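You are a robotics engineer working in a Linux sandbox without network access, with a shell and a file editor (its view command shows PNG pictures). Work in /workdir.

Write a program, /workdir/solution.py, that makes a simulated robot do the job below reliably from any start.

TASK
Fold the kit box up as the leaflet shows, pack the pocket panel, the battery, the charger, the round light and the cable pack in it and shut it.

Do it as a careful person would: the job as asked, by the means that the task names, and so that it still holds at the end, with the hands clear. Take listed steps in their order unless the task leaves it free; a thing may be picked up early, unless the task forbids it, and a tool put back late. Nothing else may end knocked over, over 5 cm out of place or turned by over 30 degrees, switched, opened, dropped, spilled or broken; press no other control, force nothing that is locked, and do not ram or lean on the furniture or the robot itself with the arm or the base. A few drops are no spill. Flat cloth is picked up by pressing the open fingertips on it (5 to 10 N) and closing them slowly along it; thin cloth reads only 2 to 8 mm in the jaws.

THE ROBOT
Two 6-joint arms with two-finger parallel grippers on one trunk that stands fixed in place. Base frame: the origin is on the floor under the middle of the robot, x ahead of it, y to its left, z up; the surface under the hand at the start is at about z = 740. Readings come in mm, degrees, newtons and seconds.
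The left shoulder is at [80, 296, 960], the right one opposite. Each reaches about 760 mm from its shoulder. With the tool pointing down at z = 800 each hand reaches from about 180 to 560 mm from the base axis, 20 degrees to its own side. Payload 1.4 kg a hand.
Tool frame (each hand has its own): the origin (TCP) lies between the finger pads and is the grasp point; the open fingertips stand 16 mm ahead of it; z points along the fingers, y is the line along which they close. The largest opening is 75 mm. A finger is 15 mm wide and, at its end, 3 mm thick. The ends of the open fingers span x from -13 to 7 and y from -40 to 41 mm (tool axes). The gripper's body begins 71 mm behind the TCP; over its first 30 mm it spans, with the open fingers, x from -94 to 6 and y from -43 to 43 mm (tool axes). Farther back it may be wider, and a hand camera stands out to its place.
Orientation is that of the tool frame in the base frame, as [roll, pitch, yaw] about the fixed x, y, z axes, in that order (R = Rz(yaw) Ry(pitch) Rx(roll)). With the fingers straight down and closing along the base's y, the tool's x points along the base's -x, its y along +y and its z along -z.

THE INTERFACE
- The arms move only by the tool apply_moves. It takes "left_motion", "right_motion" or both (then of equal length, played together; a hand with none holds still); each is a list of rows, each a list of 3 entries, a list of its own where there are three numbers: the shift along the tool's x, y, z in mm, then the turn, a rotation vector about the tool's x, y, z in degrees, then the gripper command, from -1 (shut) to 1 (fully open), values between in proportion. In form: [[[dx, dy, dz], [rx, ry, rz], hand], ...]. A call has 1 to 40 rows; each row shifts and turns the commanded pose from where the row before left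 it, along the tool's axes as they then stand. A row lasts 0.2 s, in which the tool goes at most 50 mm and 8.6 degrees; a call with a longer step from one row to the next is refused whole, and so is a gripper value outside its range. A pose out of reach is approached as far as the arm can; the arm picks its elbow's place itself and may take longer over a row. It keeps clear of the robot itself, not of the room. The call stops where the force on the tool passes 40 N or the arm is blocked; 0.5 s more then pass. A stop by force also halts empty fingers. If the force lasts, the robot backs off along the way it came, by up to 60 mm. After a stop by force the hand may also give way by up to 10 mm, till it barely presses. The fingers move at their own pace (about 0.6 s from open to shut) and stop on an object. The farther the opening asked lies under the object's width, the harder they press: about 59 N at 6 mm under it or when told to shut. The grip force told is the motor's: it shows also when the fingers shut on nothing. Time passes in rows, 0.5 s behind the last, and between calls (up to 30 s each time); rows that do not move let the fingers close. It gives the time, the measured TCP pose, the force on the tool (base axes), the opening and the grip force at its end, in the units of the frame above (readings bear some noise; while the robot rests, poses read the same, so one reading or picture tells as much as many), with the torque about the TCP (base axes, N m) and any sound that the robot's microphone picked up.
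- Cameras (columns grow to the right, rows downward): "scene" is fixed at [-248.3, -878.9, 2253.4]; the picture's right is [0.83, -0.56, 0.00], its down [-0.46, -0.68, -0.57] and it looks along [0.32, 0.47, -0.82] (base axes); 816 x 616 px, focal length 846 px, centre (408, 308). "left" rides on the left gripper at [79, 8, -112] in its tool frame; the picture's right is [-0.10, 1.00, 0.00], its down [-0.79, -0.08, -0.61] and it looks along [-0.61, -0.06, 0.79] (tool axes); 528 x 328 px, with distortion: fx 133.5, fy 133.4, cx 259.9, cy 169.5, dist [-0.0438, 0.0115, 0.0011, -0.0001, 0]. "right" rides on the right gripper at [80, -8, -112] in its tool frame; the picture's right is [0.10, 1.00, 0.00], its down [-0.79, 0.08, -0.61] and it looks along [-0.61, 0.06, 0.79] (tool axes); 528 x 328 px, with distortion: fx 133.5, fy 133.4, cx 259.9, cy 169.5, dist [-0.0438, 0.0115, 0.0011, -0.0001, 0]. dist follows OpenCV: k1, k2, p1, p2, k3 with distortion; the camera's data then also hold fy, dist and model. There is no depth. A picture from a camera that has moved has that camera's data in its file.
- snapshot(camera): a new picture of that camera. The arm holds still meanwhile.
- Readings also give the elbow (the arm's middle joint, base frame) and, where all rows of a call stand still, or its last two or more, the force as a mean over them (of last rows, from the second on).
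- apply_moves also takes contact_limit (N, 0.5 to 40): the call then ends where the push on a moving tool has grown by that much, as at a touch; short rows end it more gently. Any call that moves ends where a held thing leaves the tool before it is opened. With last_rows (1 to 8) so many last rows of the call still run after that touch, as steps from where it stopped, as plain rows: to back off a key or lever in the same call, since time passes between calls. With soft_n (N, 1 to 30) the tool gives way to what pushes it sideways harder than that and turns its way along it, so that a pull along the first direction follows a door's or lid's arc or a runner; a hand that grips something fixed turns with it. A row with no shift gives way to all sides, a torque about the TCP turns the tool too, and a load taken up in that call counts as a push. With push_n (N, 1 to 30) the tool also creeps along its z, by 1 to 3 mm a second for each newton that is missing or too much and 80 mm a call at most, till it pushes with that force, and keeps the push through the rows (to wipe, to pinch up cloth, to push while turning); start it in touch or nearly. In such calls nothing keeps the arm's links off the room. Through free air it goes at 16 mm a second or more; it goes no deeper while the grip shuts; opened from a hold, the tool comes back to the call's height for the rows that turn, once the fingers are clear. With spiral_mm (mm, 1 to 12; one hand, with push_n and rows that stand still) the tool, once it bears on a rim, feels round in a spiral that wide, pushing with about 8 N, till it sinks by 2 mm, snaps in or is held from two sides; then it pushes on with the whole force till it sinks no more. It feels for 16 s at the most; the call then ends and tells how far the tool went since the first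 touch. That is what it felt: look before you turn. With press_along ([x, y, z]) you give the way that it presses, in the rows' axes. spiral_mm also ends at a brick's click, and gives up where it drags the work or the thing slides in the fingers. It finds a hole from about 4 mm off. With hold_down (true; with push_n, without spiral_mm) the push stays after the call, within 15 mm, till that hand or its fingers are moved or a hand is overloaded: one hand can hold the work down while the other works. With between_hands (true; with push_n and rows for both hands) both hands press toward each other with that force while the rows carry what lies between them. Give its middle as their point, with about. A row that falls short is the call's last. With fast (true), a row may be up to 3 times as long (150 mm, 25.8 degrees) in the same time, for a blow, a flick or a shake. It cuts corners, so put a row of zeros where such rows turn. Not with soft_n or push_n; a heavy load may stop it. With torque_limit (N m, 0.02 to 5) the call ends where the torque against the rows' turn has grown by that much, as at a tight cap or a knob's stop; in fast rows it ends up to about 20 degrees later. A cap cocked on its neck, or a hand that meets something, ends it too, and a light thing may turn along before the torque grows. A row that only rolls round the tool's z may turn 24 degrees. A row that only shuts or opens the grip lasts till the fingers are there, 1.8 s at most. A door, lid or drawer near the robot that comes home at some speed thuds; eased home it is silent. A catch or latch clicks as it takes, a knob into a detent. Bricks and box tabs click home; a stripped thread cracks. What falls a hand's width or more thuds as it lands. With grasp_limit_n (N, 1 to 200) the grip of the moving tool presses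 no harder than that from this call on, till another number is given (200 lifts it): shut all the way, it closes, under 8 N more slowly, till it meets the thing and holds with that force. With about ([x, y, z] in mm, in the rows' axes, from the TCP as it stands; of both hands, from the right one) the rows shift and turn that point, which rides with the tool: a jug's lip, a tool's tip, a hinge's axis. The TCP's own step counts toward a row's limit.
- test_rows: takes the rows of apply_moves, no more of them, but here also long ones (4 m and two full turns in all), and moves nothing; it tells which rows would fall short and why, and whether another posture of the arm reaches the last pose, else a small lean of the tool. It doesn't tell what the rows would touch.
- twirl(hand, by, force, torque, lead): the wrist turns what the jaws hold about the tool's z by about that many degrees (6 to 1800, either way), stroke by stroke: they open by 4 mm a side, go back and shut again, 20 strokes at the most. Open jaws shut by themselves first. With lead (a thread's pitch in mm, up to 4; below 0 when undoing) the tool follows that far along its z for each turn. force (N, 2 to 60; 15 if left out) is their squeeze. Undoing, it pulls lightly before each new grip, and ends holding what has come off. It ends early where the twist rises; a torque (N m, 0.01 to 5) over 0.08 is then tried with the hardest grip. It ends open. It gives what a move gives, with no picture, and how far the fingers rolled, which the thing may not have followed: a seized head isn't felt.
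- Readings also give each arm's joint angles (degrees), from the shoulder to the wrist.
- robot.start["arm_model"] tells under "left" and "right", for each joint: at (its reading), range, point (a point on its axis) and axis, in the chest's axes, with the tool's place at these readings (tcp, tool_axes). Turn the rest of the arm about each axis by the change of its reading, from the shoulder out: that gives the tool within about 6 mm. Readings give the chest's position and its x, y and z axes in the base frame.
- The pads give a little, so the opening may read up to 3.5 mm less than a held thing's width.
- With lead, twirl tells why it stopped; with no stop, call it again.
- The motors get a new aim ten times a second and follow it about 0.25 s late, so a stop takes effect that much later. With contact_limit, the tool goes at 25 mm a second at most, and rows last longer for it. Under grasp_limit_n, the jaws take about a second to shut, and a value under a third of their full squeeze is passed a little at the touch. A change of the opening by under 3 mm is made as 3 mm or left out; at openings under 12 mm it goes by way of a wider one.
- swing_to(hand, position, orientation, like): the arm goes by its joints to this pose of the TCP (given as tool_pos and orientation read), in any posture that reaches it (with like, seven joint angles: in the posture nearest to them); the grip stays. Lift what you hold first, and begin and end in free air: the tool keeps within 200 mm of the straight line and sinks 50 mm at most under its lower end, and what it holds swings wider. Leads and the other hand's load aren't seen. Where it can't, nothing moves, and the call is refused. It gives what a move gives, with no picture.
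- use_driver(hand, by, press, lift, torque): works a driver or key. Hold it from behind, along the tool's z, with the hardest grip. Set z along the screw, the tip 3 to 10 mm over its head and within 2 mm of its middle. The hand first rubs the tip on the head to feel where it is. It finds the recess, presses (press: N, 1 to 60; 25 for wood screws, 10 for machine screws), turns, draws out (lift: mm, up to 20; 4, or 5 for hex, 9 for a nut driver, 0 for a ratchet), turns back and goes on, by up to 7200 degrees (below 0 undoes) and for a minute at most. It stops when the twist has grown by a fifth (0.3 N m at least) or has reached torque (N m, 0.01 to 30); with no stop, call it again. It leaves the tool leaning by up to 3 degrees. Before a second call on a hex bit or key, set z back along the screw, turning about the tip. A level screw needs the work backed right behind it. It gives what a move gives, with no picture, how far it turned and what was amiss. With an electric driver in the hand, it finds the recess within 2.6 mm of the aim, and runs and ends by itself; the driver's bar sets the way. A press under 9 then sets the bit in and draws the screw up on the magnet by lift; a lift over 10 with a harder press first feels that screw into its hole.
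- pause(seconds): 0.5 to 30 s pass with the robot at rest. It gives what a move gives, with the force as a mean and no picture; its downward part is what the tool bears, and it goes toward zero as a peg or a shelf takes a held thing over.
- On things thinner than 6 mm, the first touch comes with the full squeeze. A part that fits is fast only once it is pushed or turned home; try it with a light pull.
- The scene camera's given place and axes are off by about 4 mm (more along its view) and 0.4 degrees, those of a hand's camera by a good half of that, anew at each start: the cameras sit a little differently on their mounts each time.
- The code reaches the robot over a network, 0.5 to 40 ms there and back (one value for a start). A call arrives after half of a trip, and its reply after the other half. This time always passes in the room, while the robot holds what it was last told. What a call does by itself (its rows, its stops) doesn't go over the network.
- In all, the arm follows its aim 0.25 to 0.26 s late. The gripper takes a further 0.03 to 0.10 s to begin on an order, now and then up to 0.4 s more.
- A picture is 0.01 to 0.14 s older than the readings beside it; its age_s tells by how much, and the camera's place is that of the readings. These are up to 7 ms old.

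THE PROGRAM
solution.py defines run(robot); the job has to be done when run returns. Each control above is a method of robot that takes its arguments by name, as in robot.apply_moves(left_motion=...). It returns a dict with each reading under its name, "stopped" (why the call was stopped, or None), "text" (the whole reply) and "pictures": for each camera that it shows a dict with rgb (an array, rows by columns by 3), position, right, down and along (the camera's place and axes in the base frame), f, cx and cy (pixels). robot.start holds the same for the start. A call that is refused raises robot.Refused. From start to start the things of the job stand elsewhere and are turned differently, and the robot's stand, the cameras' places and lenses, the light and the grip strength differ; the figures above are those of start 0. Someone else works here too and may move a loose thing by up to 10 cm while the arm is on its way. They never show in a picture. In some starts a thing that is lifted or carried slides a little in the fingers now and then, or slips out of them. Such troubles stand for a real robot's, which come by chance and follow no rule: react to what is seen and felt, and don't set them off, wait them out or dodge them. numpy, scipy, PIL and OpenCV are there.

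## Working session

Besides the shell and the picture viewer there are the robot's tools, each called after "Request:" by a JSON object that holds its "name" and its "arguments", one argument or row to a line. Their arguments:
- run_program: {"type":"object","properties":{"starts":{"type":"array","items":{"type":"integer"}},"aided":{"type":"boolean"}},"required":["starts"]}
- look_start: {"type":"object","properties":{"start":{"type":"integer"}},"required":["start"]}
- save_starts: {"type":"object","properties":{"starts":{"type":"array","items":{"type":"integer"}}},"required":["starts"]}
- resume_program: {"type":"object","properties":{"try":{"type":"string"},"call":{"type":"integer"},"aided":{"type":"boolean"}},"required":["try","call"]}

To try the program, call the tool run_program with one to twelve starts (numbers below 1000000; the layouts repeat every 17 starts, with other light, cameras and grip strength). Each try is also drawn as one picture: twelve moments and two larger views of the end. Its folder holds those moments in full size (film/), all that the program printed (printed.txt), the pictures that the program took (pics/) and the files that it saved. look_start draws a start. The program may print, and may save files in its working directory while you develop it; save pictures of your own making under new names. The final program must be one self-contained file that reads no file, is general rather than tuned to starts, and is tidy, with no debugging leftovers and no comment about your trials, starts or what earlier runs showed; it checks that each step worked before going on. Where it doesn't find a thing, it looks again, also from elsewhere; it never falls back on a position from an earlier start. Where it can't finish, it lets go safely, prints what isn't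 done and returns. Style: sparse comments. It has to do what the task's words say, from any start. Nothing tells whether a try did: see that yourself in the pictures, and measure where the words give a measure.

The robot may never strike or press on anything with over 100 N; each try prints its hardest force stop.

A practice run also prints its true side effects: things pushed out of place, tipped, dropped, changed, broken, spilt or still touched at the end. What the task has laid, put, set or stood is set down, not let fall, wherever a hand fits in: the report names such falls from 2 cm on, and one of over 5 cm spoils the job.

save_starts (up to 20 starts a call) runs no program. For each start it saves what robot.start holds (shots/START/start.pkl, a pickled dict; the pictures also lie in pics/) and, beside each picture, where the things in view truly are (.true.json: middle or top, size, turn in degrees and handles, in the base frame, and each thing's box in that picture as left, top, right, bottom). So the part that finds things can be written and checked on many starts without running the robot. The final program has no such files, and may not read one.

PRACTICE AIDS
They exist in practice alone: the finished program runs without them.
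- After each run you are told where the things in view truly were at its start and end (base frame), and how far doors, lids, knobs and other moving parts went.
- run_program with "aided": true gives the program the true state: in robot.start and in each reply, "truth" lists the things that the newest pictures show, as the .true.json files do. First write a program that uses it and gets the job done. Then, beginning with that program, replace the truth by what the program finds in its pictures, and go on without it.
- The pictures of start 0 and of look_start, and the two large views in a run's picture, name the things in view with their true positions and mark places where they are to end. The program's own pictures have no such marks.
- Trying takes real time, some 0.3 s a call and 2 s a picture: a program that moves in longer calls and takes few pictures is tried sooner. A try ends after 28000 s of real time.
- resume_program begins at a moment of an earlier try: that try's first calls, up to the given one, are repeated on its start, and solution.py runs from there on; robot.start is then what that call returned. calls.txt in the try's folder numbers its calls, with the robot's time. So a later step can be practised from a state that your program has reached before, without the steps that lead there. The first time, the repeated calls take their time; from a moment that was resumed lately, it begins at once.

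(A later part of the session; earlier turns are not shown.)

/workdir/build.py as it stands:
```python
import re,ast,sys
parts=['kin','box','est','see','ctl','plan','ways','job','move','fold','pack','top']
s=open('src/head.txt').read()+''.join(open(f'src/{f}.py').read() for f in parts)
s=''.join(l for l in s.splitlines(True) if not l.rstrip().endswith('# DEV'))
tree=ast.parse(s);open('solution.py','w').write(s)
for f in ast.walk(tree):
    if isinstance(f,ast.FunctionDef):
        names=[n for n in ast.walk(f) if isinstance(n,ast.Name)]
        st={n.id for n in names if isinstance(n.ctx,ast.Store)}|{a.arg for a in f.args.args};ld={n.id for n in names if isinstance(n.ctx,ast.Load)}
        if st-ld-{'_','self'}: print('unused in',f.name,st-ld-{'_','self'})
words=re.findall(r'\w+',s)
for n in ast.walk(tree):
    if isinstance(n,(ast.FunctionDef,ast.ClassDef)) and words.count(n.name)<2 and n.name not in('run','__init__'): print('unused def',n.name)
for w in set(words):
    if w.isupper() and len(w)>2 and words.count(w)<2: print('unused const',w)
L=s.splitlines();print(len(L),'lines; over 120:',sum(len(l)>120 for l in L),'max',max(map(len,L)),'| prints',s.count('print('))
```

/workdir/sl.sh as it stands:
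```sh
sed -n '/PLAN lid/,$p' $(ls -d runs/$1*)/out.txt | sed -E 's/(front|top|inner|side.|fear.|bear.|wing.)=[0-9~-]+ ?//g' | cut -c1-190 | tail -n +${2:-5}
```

```bash
cd /workdir && ls runs | tail -2 && sh sl.sh 095 1
```

```text
094_start134
095_start134
PLAN lid right 0 flip -1 lean -15 cost 2.9 [ 1.5  1.4 30.   0.  87.5]
849s look [119, 0] #302 b366,8,16 BW=37 FW=90 iw=94 lbe=93 llw=92 ls=89 l=8 lf=67 rbe=95 rlw=93 rs=90 wt=85 | est [363.7   9.1  16.3] back=35~0 lid=10~0 flap=68~1 
852s hold [ 2.1 -3.5  1.6] #303 b366,8,16  F [ 0.6  1.4 -0.1] w0
858s 50 [-1.1  1.8 -0.9] #304 b366,8,16 BW=91 l=51 F [ 2.  -0.3  3.9] w0
864s look [162, 175] #309 b366,9,16 l=65 | est [364.1   9.4  16.5] back=90~0 lid=65~0 flap=67~2 
873s tucked [ 0.3 -2.5  1.3] [-2.1  1.5 -0.3] #311 b366,9,16 l=80 rfe=90 F [-0.8 -1.4  2.8] w0
REGAIN [191, 129] [202, 181] [364.   9.  16.] [('flap', 64)]
875s look [202, 181] #314 b366,9,16 l=82 lf=63 | est [364.4   9.1  16.3] back=90~0 lid=82~0 flap=64~1 
TUCK False
881s look [190, 132] #318 b366,9,16 BW=89 l=69 | est [364.2   8.7  16.5] back=90~0 lid=67~1 flap=67~2 
889s tucked [ 2.6 -0.2 -1. ] [-2.4  2.2 -0.4] #320 b367,6,15 BW=87 l=83 lf=92 rbe=89 F [-0.3 -1.1  5.8] w0
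892s look [189, 174] #323 b367,6,15 l=84 | est [365.6   7.1  15.6] back=87~0 lid=84~0 flap=92~3 
TUCK True
896s pressed [-0.9  0.2  1.5] #324 b367,6,15 l=92 lf=88 F [-0.6 -0.2  1.5] w0
898s look [205, 249] #328 b367,6,15  | est [365.6   5.6  15.5] back=88~0 lid=91~0 flap=88~3 
905s look [211, 156, 303] #332 b367,6,15  | est [366.9   7.9  15.4] back=85~0 lid=89~0 flap=88~4 
MARK lid 332
real 82 cpu 19 MB 138
```

```bash
cd /workdir && python3 build.py && rm -rf tmp/src_096 && cp -r src tmp/src_096 && cp solution.py tmp/solution_096.py && grep -nE "DEV|truth|open\(|pickle|note\(|mark\(" solution.py; python3 -m pyflakes solution.py 2>&1 | head; free -m; nproc
```

```text
unused in up {'angle'}
unused const MORPH_CLOSE
unused const BORDER_CONSTANT
unused const INTER_LINEAR
2142 lines; over 120: 0 max 120 | prints 3
python3.13: No module named pyflakes
               total        used        free      shared  buff/cache   available
Mem:            3984         266        3803          13          76        3718
Swap:              0           0           0
2
```

Request:
{"name": "run_program", "arguments": {
  "starts": [210,211,212,213,214,215,216,221,222,223]
}}

```text
start 210: the program ran to its end; ended at 1302 s after 384 calls; force stops 0; side effects: none; picture: runs/096_start210/film.png
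truly, at the start (base frame, mm): kit box middle [327.0, -120.0, 741.0], turned -2.0 degrees; pocket panel middle [537.0, -484.0, 748.0], turned -35.0 degrees; kit box inside top [327.0, -119.0, 743.0], turned -2.0 degrees; battery middle [361.0, -492.0, 749.0], turned -75.0 degrees; charger middle [435.0, 366.0, 749.0], turned 145.0 degrees; round light middle [265.0, 299.0, 749.0], turned -45.0 degrees; cable pack middle [332.0, 369.0, 749.0], turned -83.0 degrees; kit box front wall middle [324.0, -238.0, 741.0], turned to -0.0 degrees (shut 90.0, open 0.0); kit box wall top middle [323.0, -268.0, 741.0], turned to -0.0 degrees (shut 90.0, open 0.0); kit box inner wall middle [322.0, -298.0, 741.0], turned to -0.0 degrees (shut 90.0, open 0.0); kit box right front ear middle [452.0, -241.0, 741.0], turned to -0.0 degrees (shut 90.0, open 0.0); kit box lid middle [333.0, 111.0, 741.0], turned to 0.0 degrees (shut 90.0, open 0.0); kit box right side middle [455.0, -124.0, 741.0], turned to 0.0 degrees (shut 90.0, open 0.0); kit box lid flap middle [336.0, 219.0, 741.0], turned to 0.0 degrees (shut 90.0, open 0.0); kit box left front ear middle [196.0, -234.0, 741.0], turned to -0.0 degrees (shut 90.0, open 0.0); kit box left lid wing middle [216.0, 118.0, 741.0], turned to 0.0 degrees (shut 90.0, open 0.0)
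truly, at the end (base frame, mm): kit box middle [417.0, -94.0, 741.0], turned 16.0 degrees; pocket panel middle [537.0, -484.0, 748.0], turned -35.0 degrees; kit box inside top [417.0, -92.0, 743.0], turned 16.0 degrees; battery middle [361.0, -492.0, 749.0], turned -75.0 degrees; charger middle [435.0, 366.0, 749.0], turned 145.0 degrees; round light middle [265.0, 299.0, 749.0], turned -45.0 degrees; cable pack middle [332.0, 369.0, 749.0], turned -83.0 degrees; kit box wall top middle [442.0, -179.0, 795.0], turned to 89.6 degrees (shut 90.0, open 0.0); kit box lid flap middle [348.0, 145.0, 913.0], turned to 2.4 degrees (shut 90.0, open 0.0); kit box inner wall middle [441.0, -175.0, 768.0], turned to 89.6 degrees (shut 90.0, open 0.0); kit box front wall middle [443.0, -182.0, 768.0], turned to 89.5 degrees (shut 90.0, open 0.0); kit box left side middle [320.0, -122.0, 768.0], turned to 89.9 degrees (shut 90.0, open 0.0); kit box right side middle [515.0, -65.0, 768.0], turned to 90.1 degrees (shut 90.0, open 0.0); kit box left back ear middle [324.0, -31.0, 768.0], turned to 94.0 degrees (shut 90.0, open 0.0); kit box right back ear middle [463.0, 9.0, 768.0], turned to 94.9 degrees (shut 90.0, open 0.0); kit box lid middle [364.0, 89.0, 821.0], turned to 50.0 degrees (shut 90.0, open 0.0)
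truly, parts that move: kit box front wall turns from 90 (shut) to 0 (open) degrees: -0 at the start, -0 to 90.5 on the way, 89.5 at the end; kit box wall top turns from 90 (shut) to 0 (open) degrees: -0 at the start, -0 to 97.9 on the way, 89.6 at the end; kit box inner wall turns from 90 (shut) to 0 (open) degrees: -0 at the start, -0 to 110.5 on the way, 89.6 at the end; kit box right front ear turns from 90 (shut) to 0 (open) degrees: -0 at the start, -30.8 to 149.3 on the way, 89.6 at the end; kit box lid turns from 90 (shut) to 0 (open) degrees: 0 at the start, -0.1 to 97 on the way, 50 at the end; kit box right side turns from 90 (shut) to 0 (open) degrees: 0 at the start, 0 to 147.6 on the way, 90.1 at the end; kit box lid flap turns from 90 (shut) to 0 (open) degrees: 0 at the start, -9.6 to 37.5 on the way, 2.4 at the end; kit box left front ear turns from 90 (shut) to 0 (open) degrees: -0 at the start, -27.9 to 149.7 on the way, 89.6 at the end
Trying again, as the finger slipped over the edge.
Trying again, as the finger slipped over the edge.
Trying again, as the card is not between the fingers.
Trying again, as the box has moved.
Stopped, as a step keeps failing. Not done: raising the back wall, folding the lid's wings, folding the lid's flap, packing the pocket panel, packing the battery, packing the charger, packing the round light, packing the cable pack, shutting the lid.

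start 211: the program ran to its end; ended at 1019 s after 373 calls; force stops 0; side effects: none; picture: runs/096_start211/film.png
truly, at the start (base frame, mm): kit box middle [473.0, 50.0, 741.0], turned 179.0 degrees; pocket panel middle [641.0, -398.0, 748.0], turned 122.0 degrees; kit box inside top [473.0, 48.0, 743.0], turned 179.0 degrees; battery middle [412.0, -359.0, 749.0], turned -60.0 degrees; charger middle [467.0, 505.0, 749.0], turned 126.0 degrees; round light middle [622.0, 303.0, 749.0], turned -10.0 degrees; cable pack middle [352.0, 330.0, 749.0], turned -107.0 degrees; kit box right back ear middle [343.0, -65.0, 741.0], turned to 0.0 degrees (shut 90.0, open 0.0); kit box right lid wing middle [350.0, -182.0, 741.0], turned to 0.0 degrees (shut 90.0, open 0.0); kit box right front ear middle [348.0, 170.0, 741.0], turned to -0.0 degrees (shut 90.0, open 0.0); kit box back wall middle [471.0, -68.0, 741.0], turned to -0.0 degrees (shut 90.0, open 0.0); kit box right side middle [345.0, 53.0, 741.0], turned to 0.0 degrees (shut 90.0, open 0.0); kit box lid middle [468.0, -181.0, 741.0], turned to 0.0 degrees (shut 90.0, open 0.0); kit box wall top middle [477.0, 198.0, 741.0], turned to -0.0 degrees (shut 90.0, open 0.0); kit box inner wall middle [477.0, 227.0, 741.0], turned to -0.0 degrees (shut 90.0, open 0.0); kit box front wall middle [476.0, 168.0, 741.0], turned to -0.0 degrees (shut 90.0, open 0.0)
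truly, at the end (base frame, mm): kit box middle [382.0, 7.0, 741.0], turned -172.0 degrees; kit box inside top [382.0, 6.0, 743.0], turned -172.0 degrees; kit box wall top middle [369.0, 95.0, 795.0], turned to 85.1 degrees (shut 90.0, open 0.0); kit box front wall middle [369.0, 98.0, 768.0], turned to 89.5 degrees (shut 90.0, open 0.0); kit box right back ear middle [322.0, -90.0, 768.0], turned to 89.5 degrees (shut 90.0, open 0.0); kit box inner wall middle [370.0, 91.0, 769.0], turned to 94.1 degrees (shut 90.0, open 0.0); kit box lid flap middle [370.0, 87.0, 770.0], turned to 86.7 degrees (shut 90.0, open 0.0); kit box back wall middle [394.0, -84.0, 768.0], turned to 87.7 degrees (shut 90.0, open 0.0); kit box right lid wing middle [286.0, -10.0, 772.0], turned to 91.3 degrees (shut 90.0, open 0.0); kit box right side middle [281.0, -7.0, 768.0], turned to 89.6 degrees (shut 90.0, open 0.0); kit box lid middle [383.0, 0.0, 793.0], turned to 93.1 degrees (shut 90.0, open 0.0)
truly, parts that move: kit box right back ear turns from 90 (shut) to 0 (open) degrees: 0 at the start, -28.7 to 159.3 on the way, 89.5 at the end; kit box right lid wing turns from 90 (shut) to 0 (open) degrees: 0 at the start, 0 to 154.7 on the way, 91.3 at the end; kit box right front ear turns from 90 (shut) to 0 (open) degrees: -0 at the start, -28.7 to 149.7 on the way, 89.6 at the end; kit box back wall turns from 90 (shut) to 0 (open) degrees: -0 at the start, -0.6 to 90.6 on the way, 87.7 at the end; kit box right side turns from 90 (shut) to 0 (open) degrees: 0 at the start, 0 to 147.2 on the way, 89.6 at the end; kit box lid turns from 90 (shut) to 0 (open) degrees: 0 at the start, -0.2 to 93.1 on the way, 93.1 at the end; kit box wall top turns from 90 (shut) to 0 (open) degrees: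 -0 at the start, -0.3 to 98 on the way, 85.1 at the end; kit box inner wall turns from 90 (shut) to 0 (open) degrees: -0 at the start, -0 to 109.8 on the way, 94.1 at the end
Trying again, as a hand was held up.
The box is folded, packed and shut.

start 212: the program ran to its end; ended at 922 s after 333 calls; force stops 0; side effects: none; picture: runs/096_start212/film.png
truly, at the start (base frame, mm): kit box middle [371.0, 74.0, 741.0], turned 168.0 degrees; pocket panel middle [553.0, -254.0, 748.0], turned 26.0 degrees; kit box inside top [371.0, 72.0, 743.0], turned 168.0 degrees; battery middle [244.0, -333.0, 749.0], turned -162.0 degrees; charger middle [391.0, 332.0, 749.0], turned 163.0 degrees; round light middle [312.0, 352.0, 749.0], turned 153.0 degrees; cable pack middle [539.0, 414.0, 749.0], turned 32.0 degrees; kit box right back ear middle [221.0, -14.0, 741.0], turned to 0.0 degrees (shut 90.0, open 0.0); kit box right lid wing middle [207.0, -131.0, 741.0], turned to 0.0 degrees (shut 90.0, open 0.0); kit box back wall middle [346.0, -42.0, 741.0], turned to -0.0 degrees (shut 90.0, open 0.0); kit box lid middle [322.0, -152.0, 741.0], turned to 0.0 degrees (shut 90.0, open 0.0); kit box right side middle [246.0, 101.0, 741.0], turned to 0.0 degrees (shut 90.0, open 0.0); kit box lid flap middle [300.0, -258.0, 741.0], turned to 0.0 degrees (shut 90.0, open 0.0); kit box left lid wing middle [437.0, -181.0, 741.0], turned to 0.0 degrees (shut 90.0, open 0.0); kit box left back ear middle [472.0, -68.0, 741.0], turned to 0.0 degrees (shut 90.0, open 0.0); kit box left side middle [497.0, 47.0, 741.0], turned to 0.0 degrees (shut 90.0, open 0.0)
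truly, at the end (base frame, mm): kit box inside top [367.0, 1.0, 743.0], turned -167.0 degrees; kit box right back ear middle [316.0, -100.0, 768.0], turned to 89.5 degrees (shut 90.0, open 0.0); kit box wall top middle [347.0, 89.0, 795.0], turned to 89.8 degrees (shut 90.0, open 0.0); kit box front wall middle [346.0, 92.0, 768.0], turned to 89.5 degrees (shut 90.0, open 0.0); kit box inner wall middle [348.0, 85.0, 768.0], turned to 89.4 degrees (shut 90.0, open 0.0); kit box back wall middle [387.0, -88.0, 768.0], turned to 87.7 degrees (shut 90.0, open 0.0); kit box lid flap middle [349.0, 81.0, 770.0], turned to 86.8 degrees (shut 90.0, open 0.0); kit box right lid wing middle [273.0, -23.0, 773.0], turned to 91.2 degrees (shut 90.0, open 0.0); kit box right side middle [267.0, -20.0, 768.0], turned to 89.6 degrees (shut 90.0, open 0.0); kit box lid middle [368.0, -4.0, 793.0], turned to 93.0 degrees (shut 90.0, open 0.0)
truly, parts that move: kit box right back ear turns from 90 (shut) to 0 (open) degrees: 0 at the start, -23.4 to 159.6 on the way, 89.5 at the end; kit box right lid wing turns from 90 (shut) to 0 (open) degrees: 0 at the start, 0 to 155.1 on the way, 91.2 at the end; kit box back wall turns from 90 (shut) to 0 (open) degrees: -0 at the start, -0.9 to 90.6 on the way, 87.7 at the end; kit box lid turns from 90 (shut) to 0 (open) degrees: 0 at the start, -0.1 to 93 on the way, 93 at the end; kit box right side turns from 90 (shut) to 0 (open) degrees: 0 at the start, 0 to 144.8 on the way, 89.6 at the end; kit box lid flap turns from 90 (shut) to 0 (open) degrees: 0 at the start, -17.6 to 115.5 on the way, 86.8 at the end; kit box left lid wing turns from 90 (shut) to 0 (open) degrees: 0 at the start, 0 to 156.3 on the way, 92.8 at the end; kit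 box left back ear turns from 90 (shut) to 0 (open) degrees: 0 at the start, -15.8 to 159.5 on the way, 89.5 at the end
The box is folded, packed and shut.

start 213: the program ran to its end; ended at 952 s after 334 calls; force stops 0; side effects: none; picture: runs/096_start213/film.png
truly, at the start (base frame, mm): kit box middle [510.0, 133.0, 741.0], turned -176.0 degrees; pocket panel middle [695.0, -396.0, 748.0], turned -93.0 degrees; kit box inside top [510.0, 131.0, 743.0], turned -176.0 degrees; battery middle [415.0, -338.0, 749.0], turned 56.0 degrees; charger middle [569.0, 448.0, 749.0], turned -167.0 degrees; round light middle [387.0, 381.0, 749.0], turned 154.0 degrees; cable pack middle [665.0, 337.0, 749.0], turned -94.0 degrees; kit box right back ear middle [391.0, 6.0, 741.0], turned to 0.0 degrees (shut 90.0, open 0.0); kit box right lid wing middle [410.0, -110.0, 741.0], turned to 0.0 degrees (shut 90.0, open 0.0); kit box right front ear middle [373.0, 240.0, 741.0], turned to -0.0 degrees (shut 90.0, open 0.0); kit box right side middle [382.0, 123.0, 741.0], turned to 0.0 degrees (shut 90.0, open 0.0); kit box back wall middle [518.0, 15.0, 741.0], turned to -0.0 degrees (shut 90.0, open 0.0); kit box lid middle [527.0, -98.0, 741.0], turned to 0.0 degrees (shut 90.0, open 0.0); kit box front wall middle [501.0, 251.0, 741.0], turned to -0.0 degrees (shut 90.0, open 0.0); kit box wall top middle [499.0, 280.0, 741.0], turned to -0.0 degrees (shut 90.0, open 0.0); kit box lid flap middle [535.0, -206.0, 741.0], turned to 0.0 degrees (shut 90.0, open 0.0)
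truly, at the end (base frame, mm): kit box middle [364.0, 31.0, 741.0], turned -163.0 degrees; kit box inside top [364.0, 29.0, 743.0], turned -163.0 degrees; kit box wall top middle [338.0, 115.0, 795.0], turned to 83.8 degrees (shut 90.0, open 0.0); kit box front wall middle [337.0, 118.0, 768.0], turned to 89.5 degrees (shut 90.0, open 0.0); kit box inner wall middle [339.0, 112.0, 769.0], turned to 95.3 degrees (shut 90.0, open 0.0); kit box lid flap middle [341.0, 107.0, 773.0], turned to 87.4 degrees (shut 90.0, open 0.0); kit box right back ear middle [320.0, -75.0, 768.0], turned to 89.5 degrees (shut 90.0, open 0.0); kit box back wall middle [391.0, -58.0, 768.0], turned to 87.6 degrees (shut 90.0, open 0.0); kit box lid middle [366.0, 24.0, 795.0], turned to 92.3 degrees (shut 90.0, open 0.0); kit box left side middle [461.0, 60.0, 768.0], turned to 89.3 degrees (shut 90.0, open 0.0); kit box right lid wing middle [272.0, -1.0, 774.0], turned to 91.2 degrees (shut 90.0, open 0.0); kit box right side middle [267.0, 1.0, 768.0], turned to 90.0 degrees (shut 90.0, open 0.0)
truly, parts that move: kit box right back ear turns from 90 (shut) to 0 (open) degrees: 0 at the start, -29.5 to 159.5 on the way, 89.5 at the end; kit box right lid wing turns from 90 (shut) to 0 (open) degrees: 0 at the start, 0 to 154.7 on the way, 91.2 at the end; kit box right front ear turns from 90 (shut) to 0 (open) degrees: -0 at the start, -13.6 to 149.7 on the way, 89.6 at the end; kit box right side turns from 90 (shut) to 0 (open) degrees: 0 at the start, 0 to 147.4 on the way, 90 at the end; kit box back wall turns from 90 (shut) to 0 (open) degrees: -0 at the start, -1.3 to 90.6 on the way, 87.6 at the end; kit box lid turns from 90 (shut) to 0 (open) degrees: 0 at the start, -0.2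 to 92.3 on the way, 92.3 at the end; kit box front wall turns from 90 (shut) to 0 (open) degrees: -0 at the start, -0.5 to 90.5 on the way, 89.5 at the end; kit box wall top turns from 90 (shut) to 0 (open) degrees: -0 at the start, -0.3 to 98.1 on the way, 83.8 at the end
The box is folded, packed and shut.

start 214: the program ran to its end; ended at 974 s after 349 calls; force stops 0; side effects: none; picture: runs/096_start214/film.png
truly, at the start (base frame, mm): kit box middle [369.0, -11.0, 741.0], turned -167.0 degrees; pocket panel middle [444.0, -465.0, 748.0], turned 156.0 degrees; kit box inside top [369.0, -13.0, 743.0], turned -167.0 degrees; battery middle [269.0, -525.0, 749.0], turned 149.0 degrees; charger middle [210.0, 394.0, 749.0], turned 18.0 degrees; round light middle [394.0, 300.0, 749.0], turned -176.0 degrees; cable pack middle [274.0, 253.0, 749.0], turned -124.0 degrees; kit box wall top middle [335.0, 133.0, 741.0], turned to -0.0 degrees (shut 90.0, open 0.0); kit box inner wall middle [328.0, 161.0, 741.0], turned to -0.0 degrees (shut 90.0, open 0.0); kit box front wall middle [342.0, 104.0, 741.0], turned to -0.0 degrees (shut 90.0, open 0.0); kit box right front ear middle [217.0, 73.0, 741.0], turned to -0.0 degrees (shut 90.0, open 0.0); kit box left front ear middle [466.0, 132.0, 741.0], turned to -0.0 degrees (shut 90.0, open 0.0); kit box right side middle [244.0, -41.0, 741.0], turned to 0.0 degrees (shut 90.0, open 0.0); kit box left side middle [494.0, 18.0, 741.0], turned to 0.0 degrees (shut 90.0, open 0.0); kit box right lid wing middle [309.0, -267.0, 741.0], turned to 0.0 degrees (shut 90.0, open 0.0); kit box lid flap middle [448.0, -342.0, 741.0], turned to 0.0 degrees (shut 90.0, open 0.0)
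truly, at the end (base frame, mm): kit box inside top [379.0, 44.0, 743.0], turned -165.0 degrees; kit box wall top middle [356.0, 131.0, 795.0], turned to 89.5 degrees (shut 90.0, open 0.0); kit box front wall middle [355.0, 134.0, 768.0], turned to 89.5 degrees (shut 90.0, open 0.0); kit box inner wall middle [357.0, 127.0, 768.0], turned to 89.7 degrees (shut 90.0, open 0.0); kit box lid flap middle [358.0, 123.0, 772.0], turned to 87.2 degrees (shut 90.0, open 0.0); kit box right back ear middle [331.0, -59.0, 768.0], turned to 89.5 degrees (shut 90.0, open 0.0); kit box back wall middle [402.0, -45.0, 768.0], turned to 87.6 degrees (shut 90.0, open 0.0); kit box lid middle [380.0, 38.0, 794.0], turned to 92.5 degrees (shut 90.0, open 0.0); kit box left side middle [477.0, 71.0, 768.0], turned to 89.3 degrees (shut 90.0, open 0.0); kit box right lid wing middle [286.0, 17.0, 774.0], turned to 91.9 degrees (shut 90.0, open 0.0); kit box right side middle [280.0, 19.0, 768.0], turned to 89.9 degrees (shut 90.0, open 0.0)
truly, parts that move: kit box wall top turns from 90 (shut) to 0 (open) degrees: -0 at the start, -0.3 to 98.1 on the way, 89.5 at the end; kit box inner wall turns from 90 (shut) to 0 (open) degrees: -0 at the start, -0 to 109.8 on the way, 89.7 at the end; kit box front wall turns from 90 (shut) to 0 (open) degrees: -0 at the start, -0 to 90.5 on the way, 89.5 at the end; kit box right front ear turns from 90 (shut) to 0 (open) degrees: -0 at the start, -28.5 to 149.6 on the way, 89.6 at the end; kit box left front ear turns from 90 (shut) to 0 (open) degrees: -0 at the start, -29.1 to 149.6 on the way, 89.6 at the end; kit box right side turns from 90 (shut) to 0 (open) degrees: 0 at the start, 0 to 147.1 on the way, 89.9 at the end; kit box left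 side turns from 90 (shut) to 0 (open) degrees: 0 at the start, 0 to 147.3 on the way, 89.3 at the end; kit box right lid wing turns from 90 (shut) to 0 (open) degrees: 0 at the start, 0 to 155.8 on the way, 91.9 at the end
The box is folded, packed and shut.

start 215: the program ran to its end; ended at 877 s after 321 calls; force stops 0; side effects: none; picture: runs/096_start215/film.png
truly, at the start (base frame, mm): kit box middle [477.0, 65.0, 741.0], turned -172.0 degrees; pocket panel middle [514.0, -450.0, 748.0], turned 162.0 degrees; kit box inside top [477.0, 63.0, 743.0], turned -172.0 degrees; battery middle [387.0, -375.0, 749.0], turned 91.0 degrees; charger middle [661.0, 311.0, 749.0], turned 40.0 degrees; round light middle [575.0, 333.0, 749.0], turned -20.0 degrees; cable pack middle [336.0, 395.0, 749.0], turned 148.0 degrees; kit box right back ear middle [367.0, -70.0, 741.0], turned to 0.0 degrees (shut 90.0, open 0.0); kit box right side middle [350.0, 47.0, 741.0], turned to 0.0 degrees (shut 90.0, open 0.0); kit box right lid wing middle [394.0, -184.0, 741.0], turned to 0.0 degrees (shut 90.0, open 0.0); kit box back wall middle [494.0, -52.0, 741.0], turned to -0.0 degrees (shut 90.0, open 0.0); kit box right front ear middle [333.0, 163.0, 741.0], turned to -0.0 degrees (shut 90.0, open 0.0); kit box lid middle [510.0, -164.0, 741.0], turned to 0.0 degrees (shut 90.0, open 0.0); kit box inner wall middle [451.0, 241.0, 741.0], turned to -0.0 degrees (shut 90.0, open 0.0); kit box lid flap middle [526.0, -271.0, 741.0], turned to 0.0 degrees (shut 90.0, open 0.0); kit box front wall middle [460.0, 182.0, 741.0], turned to -0.0 degrees (shut 90.0, open 0.0)
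truly, at the end (base frame, mm): kit box middle [368.0, 16.0, 741.0], turned -163.0 degrees; kit box inside top [369.0, 14.0, 743.0], turned -163.0 degrees; kit box wall top middle [343.0, 101.0, 795.0], turned to 87.7 degrees (shut 90.0, open 0.0); kit box front wall middle [342.0, 104.0, 768.0], turned to 89.5 degrees (shut 90.0, open 0.0); kit box inner wall middle [344.0, 97.0, 769.0], turned to 91.5 degrees (shut 90.0, open 0.0); kit box lid flap middle [345.0, 93.0, 771.0], turned to 87.0 degrees (shut 90.0, open 0.0); kit box right back ear middle [324.0, -90.0, 768.0], turned to 89.5 degrees (shut 90.0, open 0.0); kit box back wall middle [395.0, -73.0, 768.0], turned to 87.6 degrees (shut 90.0, open 0.0); kit box right lid wing middle [277.0, -15.0, 773.0], turned to 91.9 degrees (shut 90.0, open 0.0); kit box lid middle [370.0, 9.0, 794.0], turned to 92.7 degrees (shut 90.0, open 0.0); kit box right side middle [271.0, -13.0, 768.0], turned to 89.6 degrees (shut 90.0, open 0.0); kit box left side middle [466.0, 45.0, 768.0], turned to 89.3 degrees (shut 90.0, open 0.0)
truly, parts that move: kit box right back ear turns from 90 (shut) to 0 (open) degrees: 0 at the start, -27.9 to 158.9 on the way, 89.5 at the end; kit box right side turns from 90 (shut) to 0 (open) degrees: 0 at the start, 0 to 147 on the way, 89.6 at the end; kit box right lid wing turns from 90 (shut) to 0 (open) degrees: 0 at the start, 0 to 156.1 on the way, 91.9 at the end; kit box back wall turns from 90 (shut) to 0 (open) degrees: -0 at the start, -0.5 to 90.6 on the way, 87.6 at the end; kit box right front ear turns from 90 (shut) to 0 (open) degrees: -0 at the start, -27.9 to 149.6 on the way, 89.6 at the end; kit box lid turns from 90 (shut) to 0 (open) degrees: 0 at the start, -0.1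 to 92.7 on the way, 92.7 at the end; kit box inner wall turns from 90 (shut) to 0 (open) degrees: -0 at the start, -0 to 110.1 on the way, 91.5 at the end; kit box lid flap turns from 90 (shut) to 0 (open) degrees: 0 at the start, -14.2 to 114.3 on the way, 87 at the end
The box is folded, packed and shut.

start 216: the program ran to its end; ended at 996 s after 353 calls; force stops 0; side effects: none; picture: runs/096_start216/film.png
truly, at the start (base frame, mm): kit box middle [412.0, 143.0, 741.0], turned -178.0 degrees; pocket panel middle [402.0, -459.0, 748.0], turned 92.0 degrees; kit box inside top [413.0, 141.0, 743.0], turned -178.0 degrees; battery middle [360.0, -338.0, 749.0], turned -9.0 degrees; charger middle [332.0, 403.0, 749.0], turned 103.0 degrees; round light middle [311.0, 508.0, 749.0], turned 156.0 degrees; cable pack middle [667.0, 451.0, 749.0], turned -42.0 degrees; kit box right front ear middle [280.0, 255.0, 741.0], turned to -0.0 degrees (shut 90.0, open 0.0); kit box front wall middle [408.0, 261.0, 741.0], turned to -0.0 degrees (shut 90.0, open 0.0); kit box right side middle [284.0, 138.0, 741.0], turned to 0.0 degrees (shut 90.0, open 0.0); kit box wall top middle [406.0, 291.0, 741.0], turned to -0.0 degrees (shut 90.0, open 0.0); kit box inner wall middle [405.0, 320.0, 741.0], turned to -0.0 degrees (shut 90.0, open 0.0); kit box lid flap middle [426.0, -197.0, 741.0], turned to 0.0 degrees (shut 90.0, open 0.0); kit box right back ear middle [289.0, 20.0, 741.0], turned to 0.0 degrees (shut 90.0, open 0.0); kit box left front ear middle [536.0, 265.0, 741.0], turned to -0.0 degrees (shut 90.0, open 0.0); kit box back wall middle [417.0, 25.0, 741.0], turned to -0.0 degrees (shut 90.0, open 0.0)
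truly, at the end (base frame, mm): kit box inside top [378.0, -10.0, 743.0], turned -178.0 degrees; kit box right back ear middle [308.0, -99.0, 768.0], turned to 89.5 degrees (shut 90.0, open 0.0); kit box back wall middle [381.0, -101.0, 768.0], turned to 87.6 degrees (shut 90.0, open 0.0); kit box wall top middle [375.0, 80.0, 795.0], turned to 89.6 degrees (shut 90.0, open 0.0); kit box front wall middle [375.0, 83.0, 768.0], turned to 89.5 degrees (shut 90.0, open 0.0); kit box inner wall middle [375.0, 76.0, 768.0], turned to 89.6 degrees (shut 90.0, open 0.0); kit box lid flap middle [375.0, 72.0, 772.0], turned to 87.2 degrees (shut 90.0, open 0.0); kit box lid middle [378.0, -16.0, 794.0], turned to 92.5 degrees (shut 90.0, open 0.0); kit box right lid wing middle [282.0, -15.0, 773.0], turned to 91.9 degrees (shut 90.0, open 0.0); kit box right side middle [276.0, -12.0, 768.0], turned to 89.6 degrees (shut 90.0, open 0.0)
truly, parts that move: kit box right front ear turns from 90 (shut) to 0 (open) degrees: -0 at the start, -30.7 to 149.7 on the way, 89.6 at the end; kit box front wall turns from 90 (shut) to 0 (open) degrees: -0 at the start, -0 to 90.5 on the way, 89.5 at the end; kit box right side turns from 90 (shut) to 0 (open) degrees: 0 at the start, 0 to 147.6 on the way, 89.6 at the end; kit box wall top turns from 90 (shut) to 0 (open) degrees: -0 at the start, -0 to 98 on the way, 89.6 at the end; kit box inner wall turns from 90 (shut) to 0 (open) degrees: -0 at the start, -0 to 110.4 on the way, 89.6 at the end; kit box lid flap turns from 90 (shut) to 0 (open) degrees: 0 at the start, -17.3 to 113.2 on the way, 87.2 at the end; kit box right back ear turns from 90 (shut) to 0 (open) degrees: 0 at the start, -30.7 to 159.4 on the way, 89.5 at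 the end; kit box left front ear turns from 90 (shut) to 0 (open) degrees: -0 at the start, -35.7 to 149.9 on the way, 89.6 at the end
Trying again, as the finger slipped over the edge.
The box is folded, packed and shut.

start 221: the program ran to its end; ended at 1057 s after 375 calls; force stops 1, the hardest at 40 N; side effects: none; picture: runs/096_start221/film.png
truly, at the start (base frame, mm): kit box middle [368.0, 102.0, 741.0], turned 153.0 degrees; pocket panel middle [482.0, -249.0, 748.0], turned -173.0 degrees; kit box inside top [367.0, 101.0, 743.0], turned 153.0 degrees; battery middle [308.0, -423.0, 749.0], turned 58.0 degrees; charger middle [416.0, 481.0, 749.0], turned -90.0 degrees; round light middle [271.0, 492.0, 749.0], turned -163.0 degrees; cable pack middle [471.0, 375.0, 749.0], turned 19.0 degrees; kit box left lid wing middle [365.0, -161.0, 741.0], turned to 0.0 degrees (shut 90.0, open 0.0); kit box lid flap middle [212.0, -200.0, 741.0], turned to 0.0 degrees (shut 90.0, open 0.0); kit box right front ear middle [308.0, 265.0, 741.0], turned to -0.0 degrees (shut 90.0, open 0.0); kit box lid middle [262.0, -103.0, 741.0], turned to -0.0 degrees (shut 90.0, open 0.0); kit box left back ear middle [428.0, -61.0, 741.0], turned to 0.0 degrees (shut 90.0, open 0.0); kit box inner wall middle [450.0, 260.0, 741.0], turned to -0.0 degrees (shut 90.0, open 0.0)
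truly, at the end (base frame, mm): kit box middle [366.0, -13.0, 741.0], turned -179.0 degrees; kit box inside top [366.0, -15.0, 743.0], turned -179.0 degrees; kit box back wall middle [368.0, -106.0, 768.0], turned to 87.6 degrees (shut 90.0, open 0.0); kit box wall top middle [364.0, 75.0, 795.0], turned to 86.1 degrees (shut 90.0, open 0.0); kit box front wall middle [364.0, 78.0, 768.0], turned to 89.5 degrees (shut 90.0, open 0.0); kit box inner wall middle [364.0, 71.0, 769.0], turned to 93.1 degrees (shut 90.0, open 0.0); kit box lid flap middle [364.0, 67.0, 774.0], turned to 87.8 degrees (shut 90.0, open 0.0); kit box lid middle [366.0, -21.0, 795.0], turned to 91.8 degrees (shut 90.0, open 0.0); kit box right lid wing middle [270.0, -19.0, 775.0], turned to 91.8 degrees (shut 90.0, open 0.0); kit box right side middle [264.0, -15.0, 768.0], turned to 89.6 degrees (shut 90.0, open 0.0)
truly, parts that move: kit box left lid wing turns from 90 (shut) to 0 (open) degrees: 0 at the start, 0 to 157.1 on the way, 93.3 at the end; kit box lid flap turns from 90 (shut) to 0 (open) degrees: 0 at the start, -18.2 to 113.8 on the way, 87.8 at the end; kit box right front ear turns from 90 (shut) to 0 (open) degrees: -0 at the start, -43 to 149.5 on the way, 89.6 at the end; kit box lid turns from 90 (shut) to 0 (open) degrees: -0 at the start, -0.2 to 91.8 on the way, 91.8 at the end; kit box left back ear turns from 90 (shut) to 0 (open) degrees: 0 at the start, -28 to 159.7 on the way, 89.5 at the end; kit box inner wall turns from 90 (shut) to 0 (open) degrees: -0 at the start, -0 to 110.3 on the way, 93.1 at the end; kit box right side turns from 90 (shut) to 0 (open) degrees: 0 at the start, 0 to 150.5 on the way, 89.6 at the end; kit box front wall turns from 90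 (shut) to 0 (open) degrees: -0 at the start, -0.3 to 90.5 on the way, 89.5 at the end
Trying again, as a hand was held up.
The box is folded, packed and shut.

start 222: the program ran to its end; ended at 952 s after 330 calls; force stops 0; side effects: none; picture: runs/096_start222/film.png
truly, at the start (base frame, mm): kit box middle [459.0, 45.0, 741.0], turned 162.0 degrees; pocket panel middle [685.0, -296.0, 748.0], turned -27.0 degrees; kit box inside top [459.0, 43.0, 743.0], turned 162.0 degrees; battery middle [478.0, -503.0, 749.0], turned 75.0 degrees; charger middle [672.0, 298.0, 749.0], turned 32.0 degrees; round light middle [517.0, 392.0, 749.0], turned 165.0 degrees; cable pack middle [565.0, 468.0, 749.0], turned 86.0 degrees; kit box lid flap middle [352.0, -278.0, 741.0], turned to 0.0 degrees (shut 90.0, open 0.0); kit box left lid wing middle [497.0, -215.0, 741.0], turned to 0.0 degrees (shut 90.0, open 0.0); kit box lid middle [386.0, -175.0, 741.0], turned to -0.0 degrees (shut 90.0, open 0.0); kit box right front ear middle [375.0, 197.0, 741.0], turned to -0.0 degrees (shut 90.0, open 0.0); kit box right lid wing middle [274.0, -141.0, 741.0], turned to 0.0 degrees (shut 90.0, open 0.0); kit box inner wall middle [515.0, 213.0, 741.0], turned to -0.0 degrees (shut 90.0, open 0.0)
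truly, at the end (base frame, mm): kit box middle [387.0, -6.0, 741.0], turned -172.0 degrees; kit box inside top [387.0, -7.0, 743.0], turned -172.0 degrees; kit box right back ear middle [328.0, -104.0, 768.0], turned to 89.5 degrees (shut 90.0, open 0.0); kit box wall top middle [375.0, 82.0, 795.0], turned to 82.6 degrees (shut 90.0, open 0.0); kit box front wall middle [374.0, 85.0, 768.0], turned to 89.5 degrees (shut 90.0, open 0.0); kit box back wall middle [400.0, -98.0, 768.0], turned to 87.6 degrees (shut 90.0, open 0.0); kit box inner wall middle [375.0, 78.0, 769.0], turned to 96.6 degrees (shut 90.0, open 0.0); kit box lid flap middle [376.0, 74.0, 772.0], turned to 87.4 degrees (shut 90.0, open 0.0); kit box right lid wing middle [292.0, -23.0, 774.0], turned to 92.1 degrees (shut 90.0, open 0.0); kit box right side middle [286.0, -20.0, 768.0], turned to 89.4 degrees (shut 90.0, open 0.0); kit box lid middle [388.0, -13.0, 794.0], turned to 92.4 degrees (shut 90.0, open 0.0)
truly, parts that move: kit box lid flap turns from 90 (shut) to 0 (open) degrees: 0 at the start, -14 to 115.1 on the way, 87.4 at the end; kit box left lid wing turns from 90 (shut) to 0 (open) degrees: 0 at the start, 0 to 154.8 on the way, 91.8 at the end; kit box lid turns from 90 (shut) to 0 (open) degrees: -0 at the start, -0.2 to 92.4 on the way, 92.4 at the end; kit box right front ear turns from 90 (shut) to 0 (open) degrees: -0 at the start, -27.8 to 149.9 on the way, 89.6 at the end; kit box right lid wing turns from 90 (shut) to 0 (open) degrees: 0 at the start, 0 to 156.1 on the way, 92.1 at the end; kit box inner wall turns from 90 (shut) to 0 (open) degrees: -0 at the start, -0 to 109.5 on the way, 96.6 at the end; kit box right side turns from 90 (shut) to 0 (open) degrees: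 0 at the start, 0 to 146.3 on the way, 89.4 at the end; kit box right back ear turns from 90 (shut) to 0 (open) degrees: 0 at the start, -27.7 to 159.2 on the way, 89.5 at the end
The box is folded, packed and shut.

start 223: the program ran to its end; ended at 932 s after 337 calls; force stops 0; side effects: none; picture: runs/096_start223/film.png
truly, at the start (base frame, mm): kit box middle [449.0, 128.0, 741.0], turned -172.0 degrees; pocket panel middle [702.0, -287.0, 748.0], turned 114.0 degrees; kit box inside top [449.0, 126.0, 743.0], turned -172.0 degrees; battery middle [467.0, -313.0, 749.0], turned 8.0 degrees; charger middle [600.0, 473.0, 749.0], turned 151.0 degrees; round light middle [467.0, 512.0, 749.0], turned 149.0 degrees; cable pack middle [373.0, 399.0, 749.0], turned -176.0 degrees; kit box right back ear middle [337.0, -6.0, 741.0], turned to 0.0 degrees (shut 90.0, open 0.0); kit box right front ear middle [306.0, 227.0, 741.0], turned to -0.0 degrees (shut 90.0, open 0.0); kit box right lid wing middle [363.0, -121.0, 741.0], turned to 0.0 degrees (shut 90.0, open 0.0); kit box wall top middle [429.0, 275.0, 741.0], turned to -0.0 degrees (shut 90.0, open 0.0); kit box right side middle [322.0, 111.0, 741.0], turned to 0.0 degrees (shut 90.0, open 0.0); kit box inner wall middle [425.0, 304.0, 741.0], turned to -0.0 degrees (shut 90.0, open 0.0); kit box front wall middle [433.0, 245.0, 741.0], turned to -0.0 degrees (shut 90.0, open 0.0); kit box back wall middle [464.0, 11.0, 741.0], turned to -0.0 degrees (shut 90.0, open 0.0); kit box lid middle [480.0, -101.0, 741.0], turned to 0.0 degrees (shut 90.0, open 0.0)
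truly, at the end (base frame, mm): kit box inside top [412.0, 31.0, 743.0], turned -163.0 degrees; kit box wall top middle [386.0, 117.0, 795.0], turned to 89.5 degrees (shut 90.0, open 0.0); kit box front wall middle [385.0, 120.0, 768.0], turned to 89.5 degrees (shut 90.0, open 0.0); kit box inner wall middle [387.0, 114.0, 769.0], turned to 89.7 degrees (shut 90.0, open 0.0); kit box lid flap middle [388.0, 109.0, 771.0], turned to 87.0 degrees (shut 90.0, open 0.0); kit box right back ear middle [367.0, -73.0, 768.0], turned to 89.5 degrees (shut 90.0, open 0.0); kit box back wall middle [438.0, -57.0, 768.0], turned to 87.6 degrees (shut 90.0, open 0.0); kit box lid middle [413.0, 26.0, 794.0], turned to 92.8 degrees (shut 90.0, open 0.0); kit box left side middle [509.0, 61.0, 768.0], turned to 89.3 degrees (shut 90.0, open 0.0); kit box right side middle [314.0, 3.0, 768.0], turned to 89.7 degrees (shut 90.0, open 0.0); kit box right lid wing middle [320.0, 1.0, 773.0], turned to 92.0 degrees (shut 90.0, open 0.0)
truly, parts that move: kit box right back ear turns from 90 (shut) to 0 (open) degrees: 0 at the start, -31.6 to 160 on the way, 89.5 at the end; kit box right front ear turns from 90 (shut) to 0 (open) degrees: -0 at the start, -14.8 to 149.7 on the way, 89.6 at the end; kit box right lid wing turns from 90 (shut) to 0 (open) degrees: 0 at the start, 0 to 156 on the way, 92 at the end; kit box wall top turns from 90 (shut) to 0 (open) degrees: -0 at the start, -0.2 to 98 on the way, 89.5 at the end; kit box right side turns from 90 (shut) to 0 (open) degrees: 0 at the start, 0 to 147.8 on the way, 89.7 at the end; kit box inner wall turns from 90 (shut) to 0 (open) degrees: -0 at the start, -0 to 109.6 on the way, 89.7 at the end; kit box front wall turns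 from 90 (shut) to 0 (open) degrees: -0 at the start, -0.4 to 90.5 on the way, 89.5 at the end; kit box back wall turns from 90 (shut) to 0 (open) degrees: -0 at the start, -0.8 to 90.6 on the way, 87.6 at the end
The box is folded, packed and shut.
```

View /workdir/runs/096_start210/film.png

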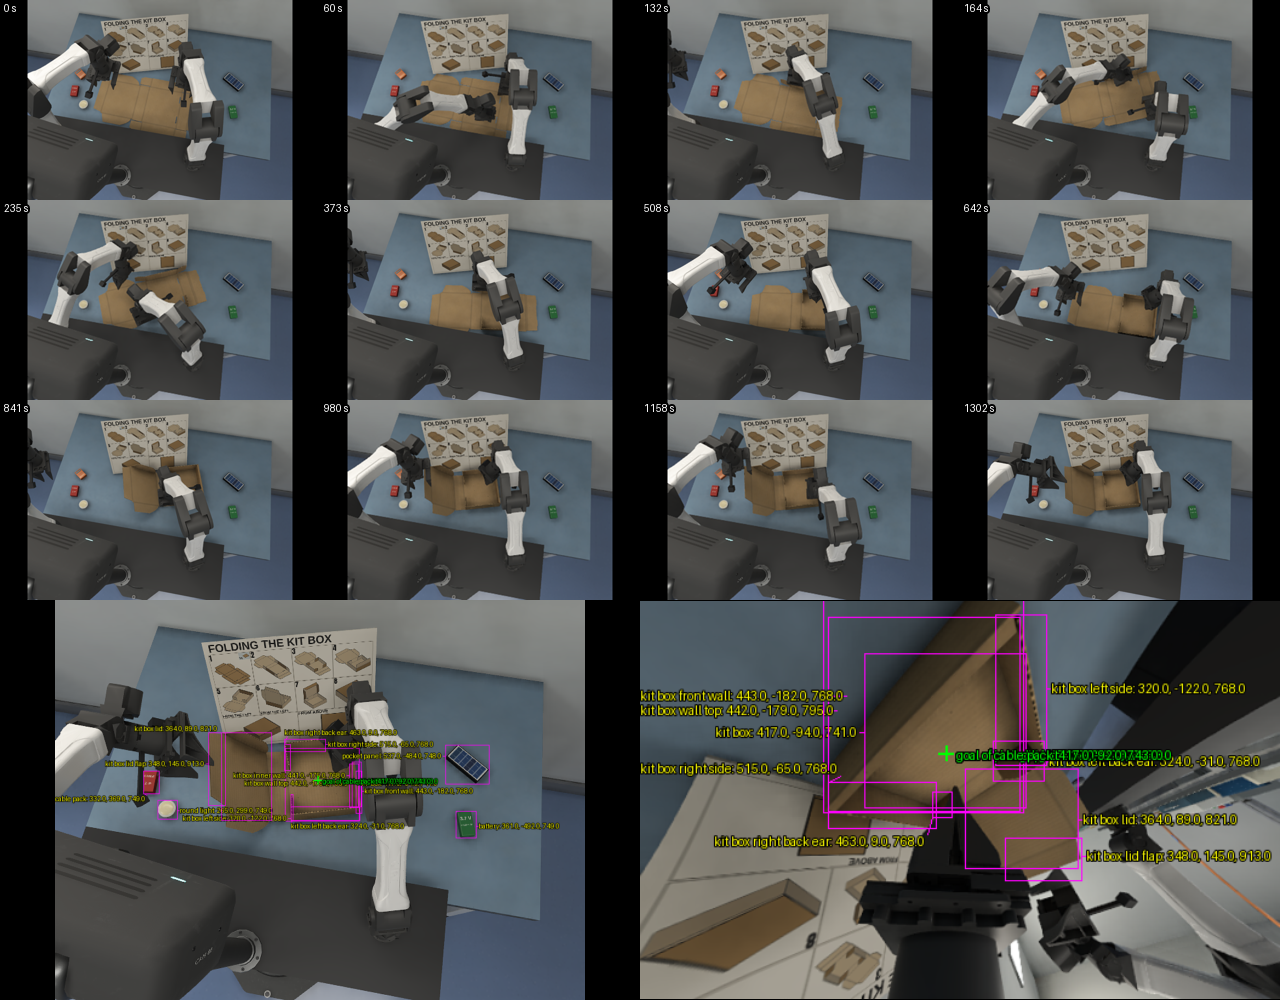

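```bash
cd /workdir && ls runs/096_start210 && ls runs/096_start210/pics | wc -l && head -5 runs/096_start210/calls.txt | cut -c1-300 && cat tmp/lib.py tmp/peek.py exp/all.py
```

```text
calls.txt
film
film.png
pics
printed.txt
solution.py
288
1 2.2 s apply_moves
2 2.2 s snapshot
3 2.3 s snapshot
4 4.9 s apply_moves
5 4.9 s snapshot
import pickle,glob,json,sys,os,time
for f in ['kin','box','est','see','ctl','plan','ways','job','move','fold','pack','top']:
    if os.path.exists(f'/workdir/src/{f}.py'): exec(compile(open(f'/workdir/src/{f}.py').read(),f'/workdir/src/{f}.py','exec'))
np.set_printoptions(precision=1,suppress=True,linewidth=200)
def truth(s):
    t=json.load(open(glob.glob(f'/workdir/shots/{s}/pics/*scene.true.json')[0]))
    return {x['name']:x for x in t['things']}
def start(s): return pickle.load(open(f'/workdir/shots/{s}/start.pkl','rb'))
def truebox(s):
    b=truth(s)['kit box'];return frame(rz(b['yaw']+180),(*b['centre'][:2],740))
class FakeRobot:
    """ideal arms, no pictures"""
    Refused=RuntimeError
    def __init__(s,st):
        s.start=start(st);s.T={h:read_pose(s.start,h) for h in HANDS};s.w={h:75 for h in HANDS};s.log=[(0,0,{})];s.n=0;s.t=0
    def reply(s):
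        r={'heard':'click','text':'','stopped':None,'clock':s.t}
        for h in HANDS:
            r[h+'_tool_pos']=s.T[h][:3,3];r[h+'_orientation']=Rotation.from_matrix(s.T[h][:3,:3]).as_euler('xyz',degrees=True);r[h+'_grip_width']=s.w[h];r[h+'_ft_force']=[0,0,0]
        return r
    def item(s,n): return ''
    def pause(s,seconds): s.t+=seconds;return s.reply()
    def apply_moves(s,fast=False,**k):
        n=0
        for h in HANDS:
            for d,r,g in k.get(h+'_motion',[]):
                assert np.linalg.norm(d)<=50*(1+2*fast) and np.linalg.norm(r)<=8.6*(1+2*fast),(d,r)
                s.T[h]=s.T[h]@frame(rot(r),d);s.w[h]=(g+1)*37.5;n=len(k[h+'_motion'])
        s.t+=n*.2+.5;s.n+=1
        return s.reply()
def fake(cls,x,y,yaw):
    j=cls(FakeRobot(3));j.world.x[World.BOX]=x,y,0,0,0,yaw
    j.look=lambda *a,**k:0;j.mark=lambda n:0;j.note=lambda *a,**k:0;j.arms.miss=lambda h:np.zeros(3)
    return j
def survey(s):
    out,tr=pickle.load(open(glob.glob(f'/workdir/runs/05[01]_start{s+17}/survey.pkl')[0],'rb'))
    return [Picture(*o[:3]) for o in out]
def sheet(ims,cols,out='tmp/m.png'):
    H=max(i.shape[0] for i in ims);W=max(i.shape[1] for i in ims)
    o=np.zeros((H*((len(ims)+cols-1)//cols),W*cols,3),'u1')
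    for k,i in enumerate(ims): o[k//cols*H:k//cols*H+i.shape[0],k%cols*W:k%cols*W+i.shape[1]]=np.clip(i,0,255)
    cv2.imwrite(out,o[...,::-1])
def surveyed(s):
    P=survey(s);P=[P[-1]]+P[:2]+P[3:13];w=World();w.x,w.P=pickle.load(open('/workdir/tmp/worlds.pkl','rb'))[s];return w,P
def picfiles(run):
    log=pickle.load(open(f'/workdir/runs/{run}/log.pkl','rb'));fs=sorted(glob.glob(f'/workdir/runs/{run}/pics/*.png'))
    snaps=[i for i,l in enumerate(log) if l[0]=='snapshot'];fs=[f for f in fs if not os.path.basename(f).startswith('000')]
    return dict(zip(snaps[::-1],fs[::-1]))
TN={'front':'front wall','top':'wall top','inner':'inner wall','back':'back wall','lid':'lid','flap':'lid flap','side+':'left side','side-':'right side','fear+':'left front ear','fear-':'right front ear','bear+':'left back ear','bear-':'right back ear','wing+':'left lid wing','wing-':'right lid wing'}
def trueworld(log,i):
    T={}
    for l in log[:i+1]:
        for t in l[2].get('truth',[]): T[t['name']]=t
    w=World();b=T['kit box'];w.x[World.BOX]=*b['centre'][:2],0,0,0,b['yaw']+180
    for n in NAMES[1:]: w.expect(n,T['kit box '+TN[n]]['now'],1)
    return w,T
def rowposes(log,i,h):
    rows=log[i][1].get(h+'_motion',[]);j=max(k for k in range(i) if 'left_tool_pos' in log[k][2]);T=read_pose(log[j][2],h);out=[T]
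    for d,r,g in rows: T=T@frame(rot(r),d);out.append(T)
    return np.array(out)
def state(run,mark):
    import zlib,base64
    d=pickle.loads(zlib.decompress(base64.b64decode(pickle.load(open(f'/workdir/runs/{run}/marks.pkl','rb'))[mark][1])))
    j=Job(FakeRobot(3));j.world.x,j.world.P,j.arms.command,j.arms.opening=d[:4];vars(j).update(d[7]);j.world.table_edge=MAP[j.table_top][:,0].min();j.note=lambda *a,**k:0
    w=j.world
    if len(w.x)==83: w.x=np.delete(w.x,68);w.P=np.delete(np.delete(w.P,68,0),68,1)
    return j
def picture(run,i):
    log=pickle.load(open(f'/workdir/runs/{run}/log.pkl','rb'));cam=log[i][1]['camera'];data=dict(log[i][2]['pictures'][cam]);data['rgb']=cv2.imread(picfiles(run)[i])[...,::-1]
    q=None
    if cam in HANDS:
        j=max(k for k in range(i) if 'left_tool_pos' in log[k][2]);q=ik(cam,read_pose(log[j][2],cam))
    return Picture(cam,data,q)
def run(robot):
    r = robot.start
    print({k: v for k, v in r.items() if any(w in k for w in ('tool_pos', 'orient', 'ft_force'))})
    for c in ('left', 'right', 'scene'): robot.snapshot(camera=c)
def main(d):
    d.do()
```

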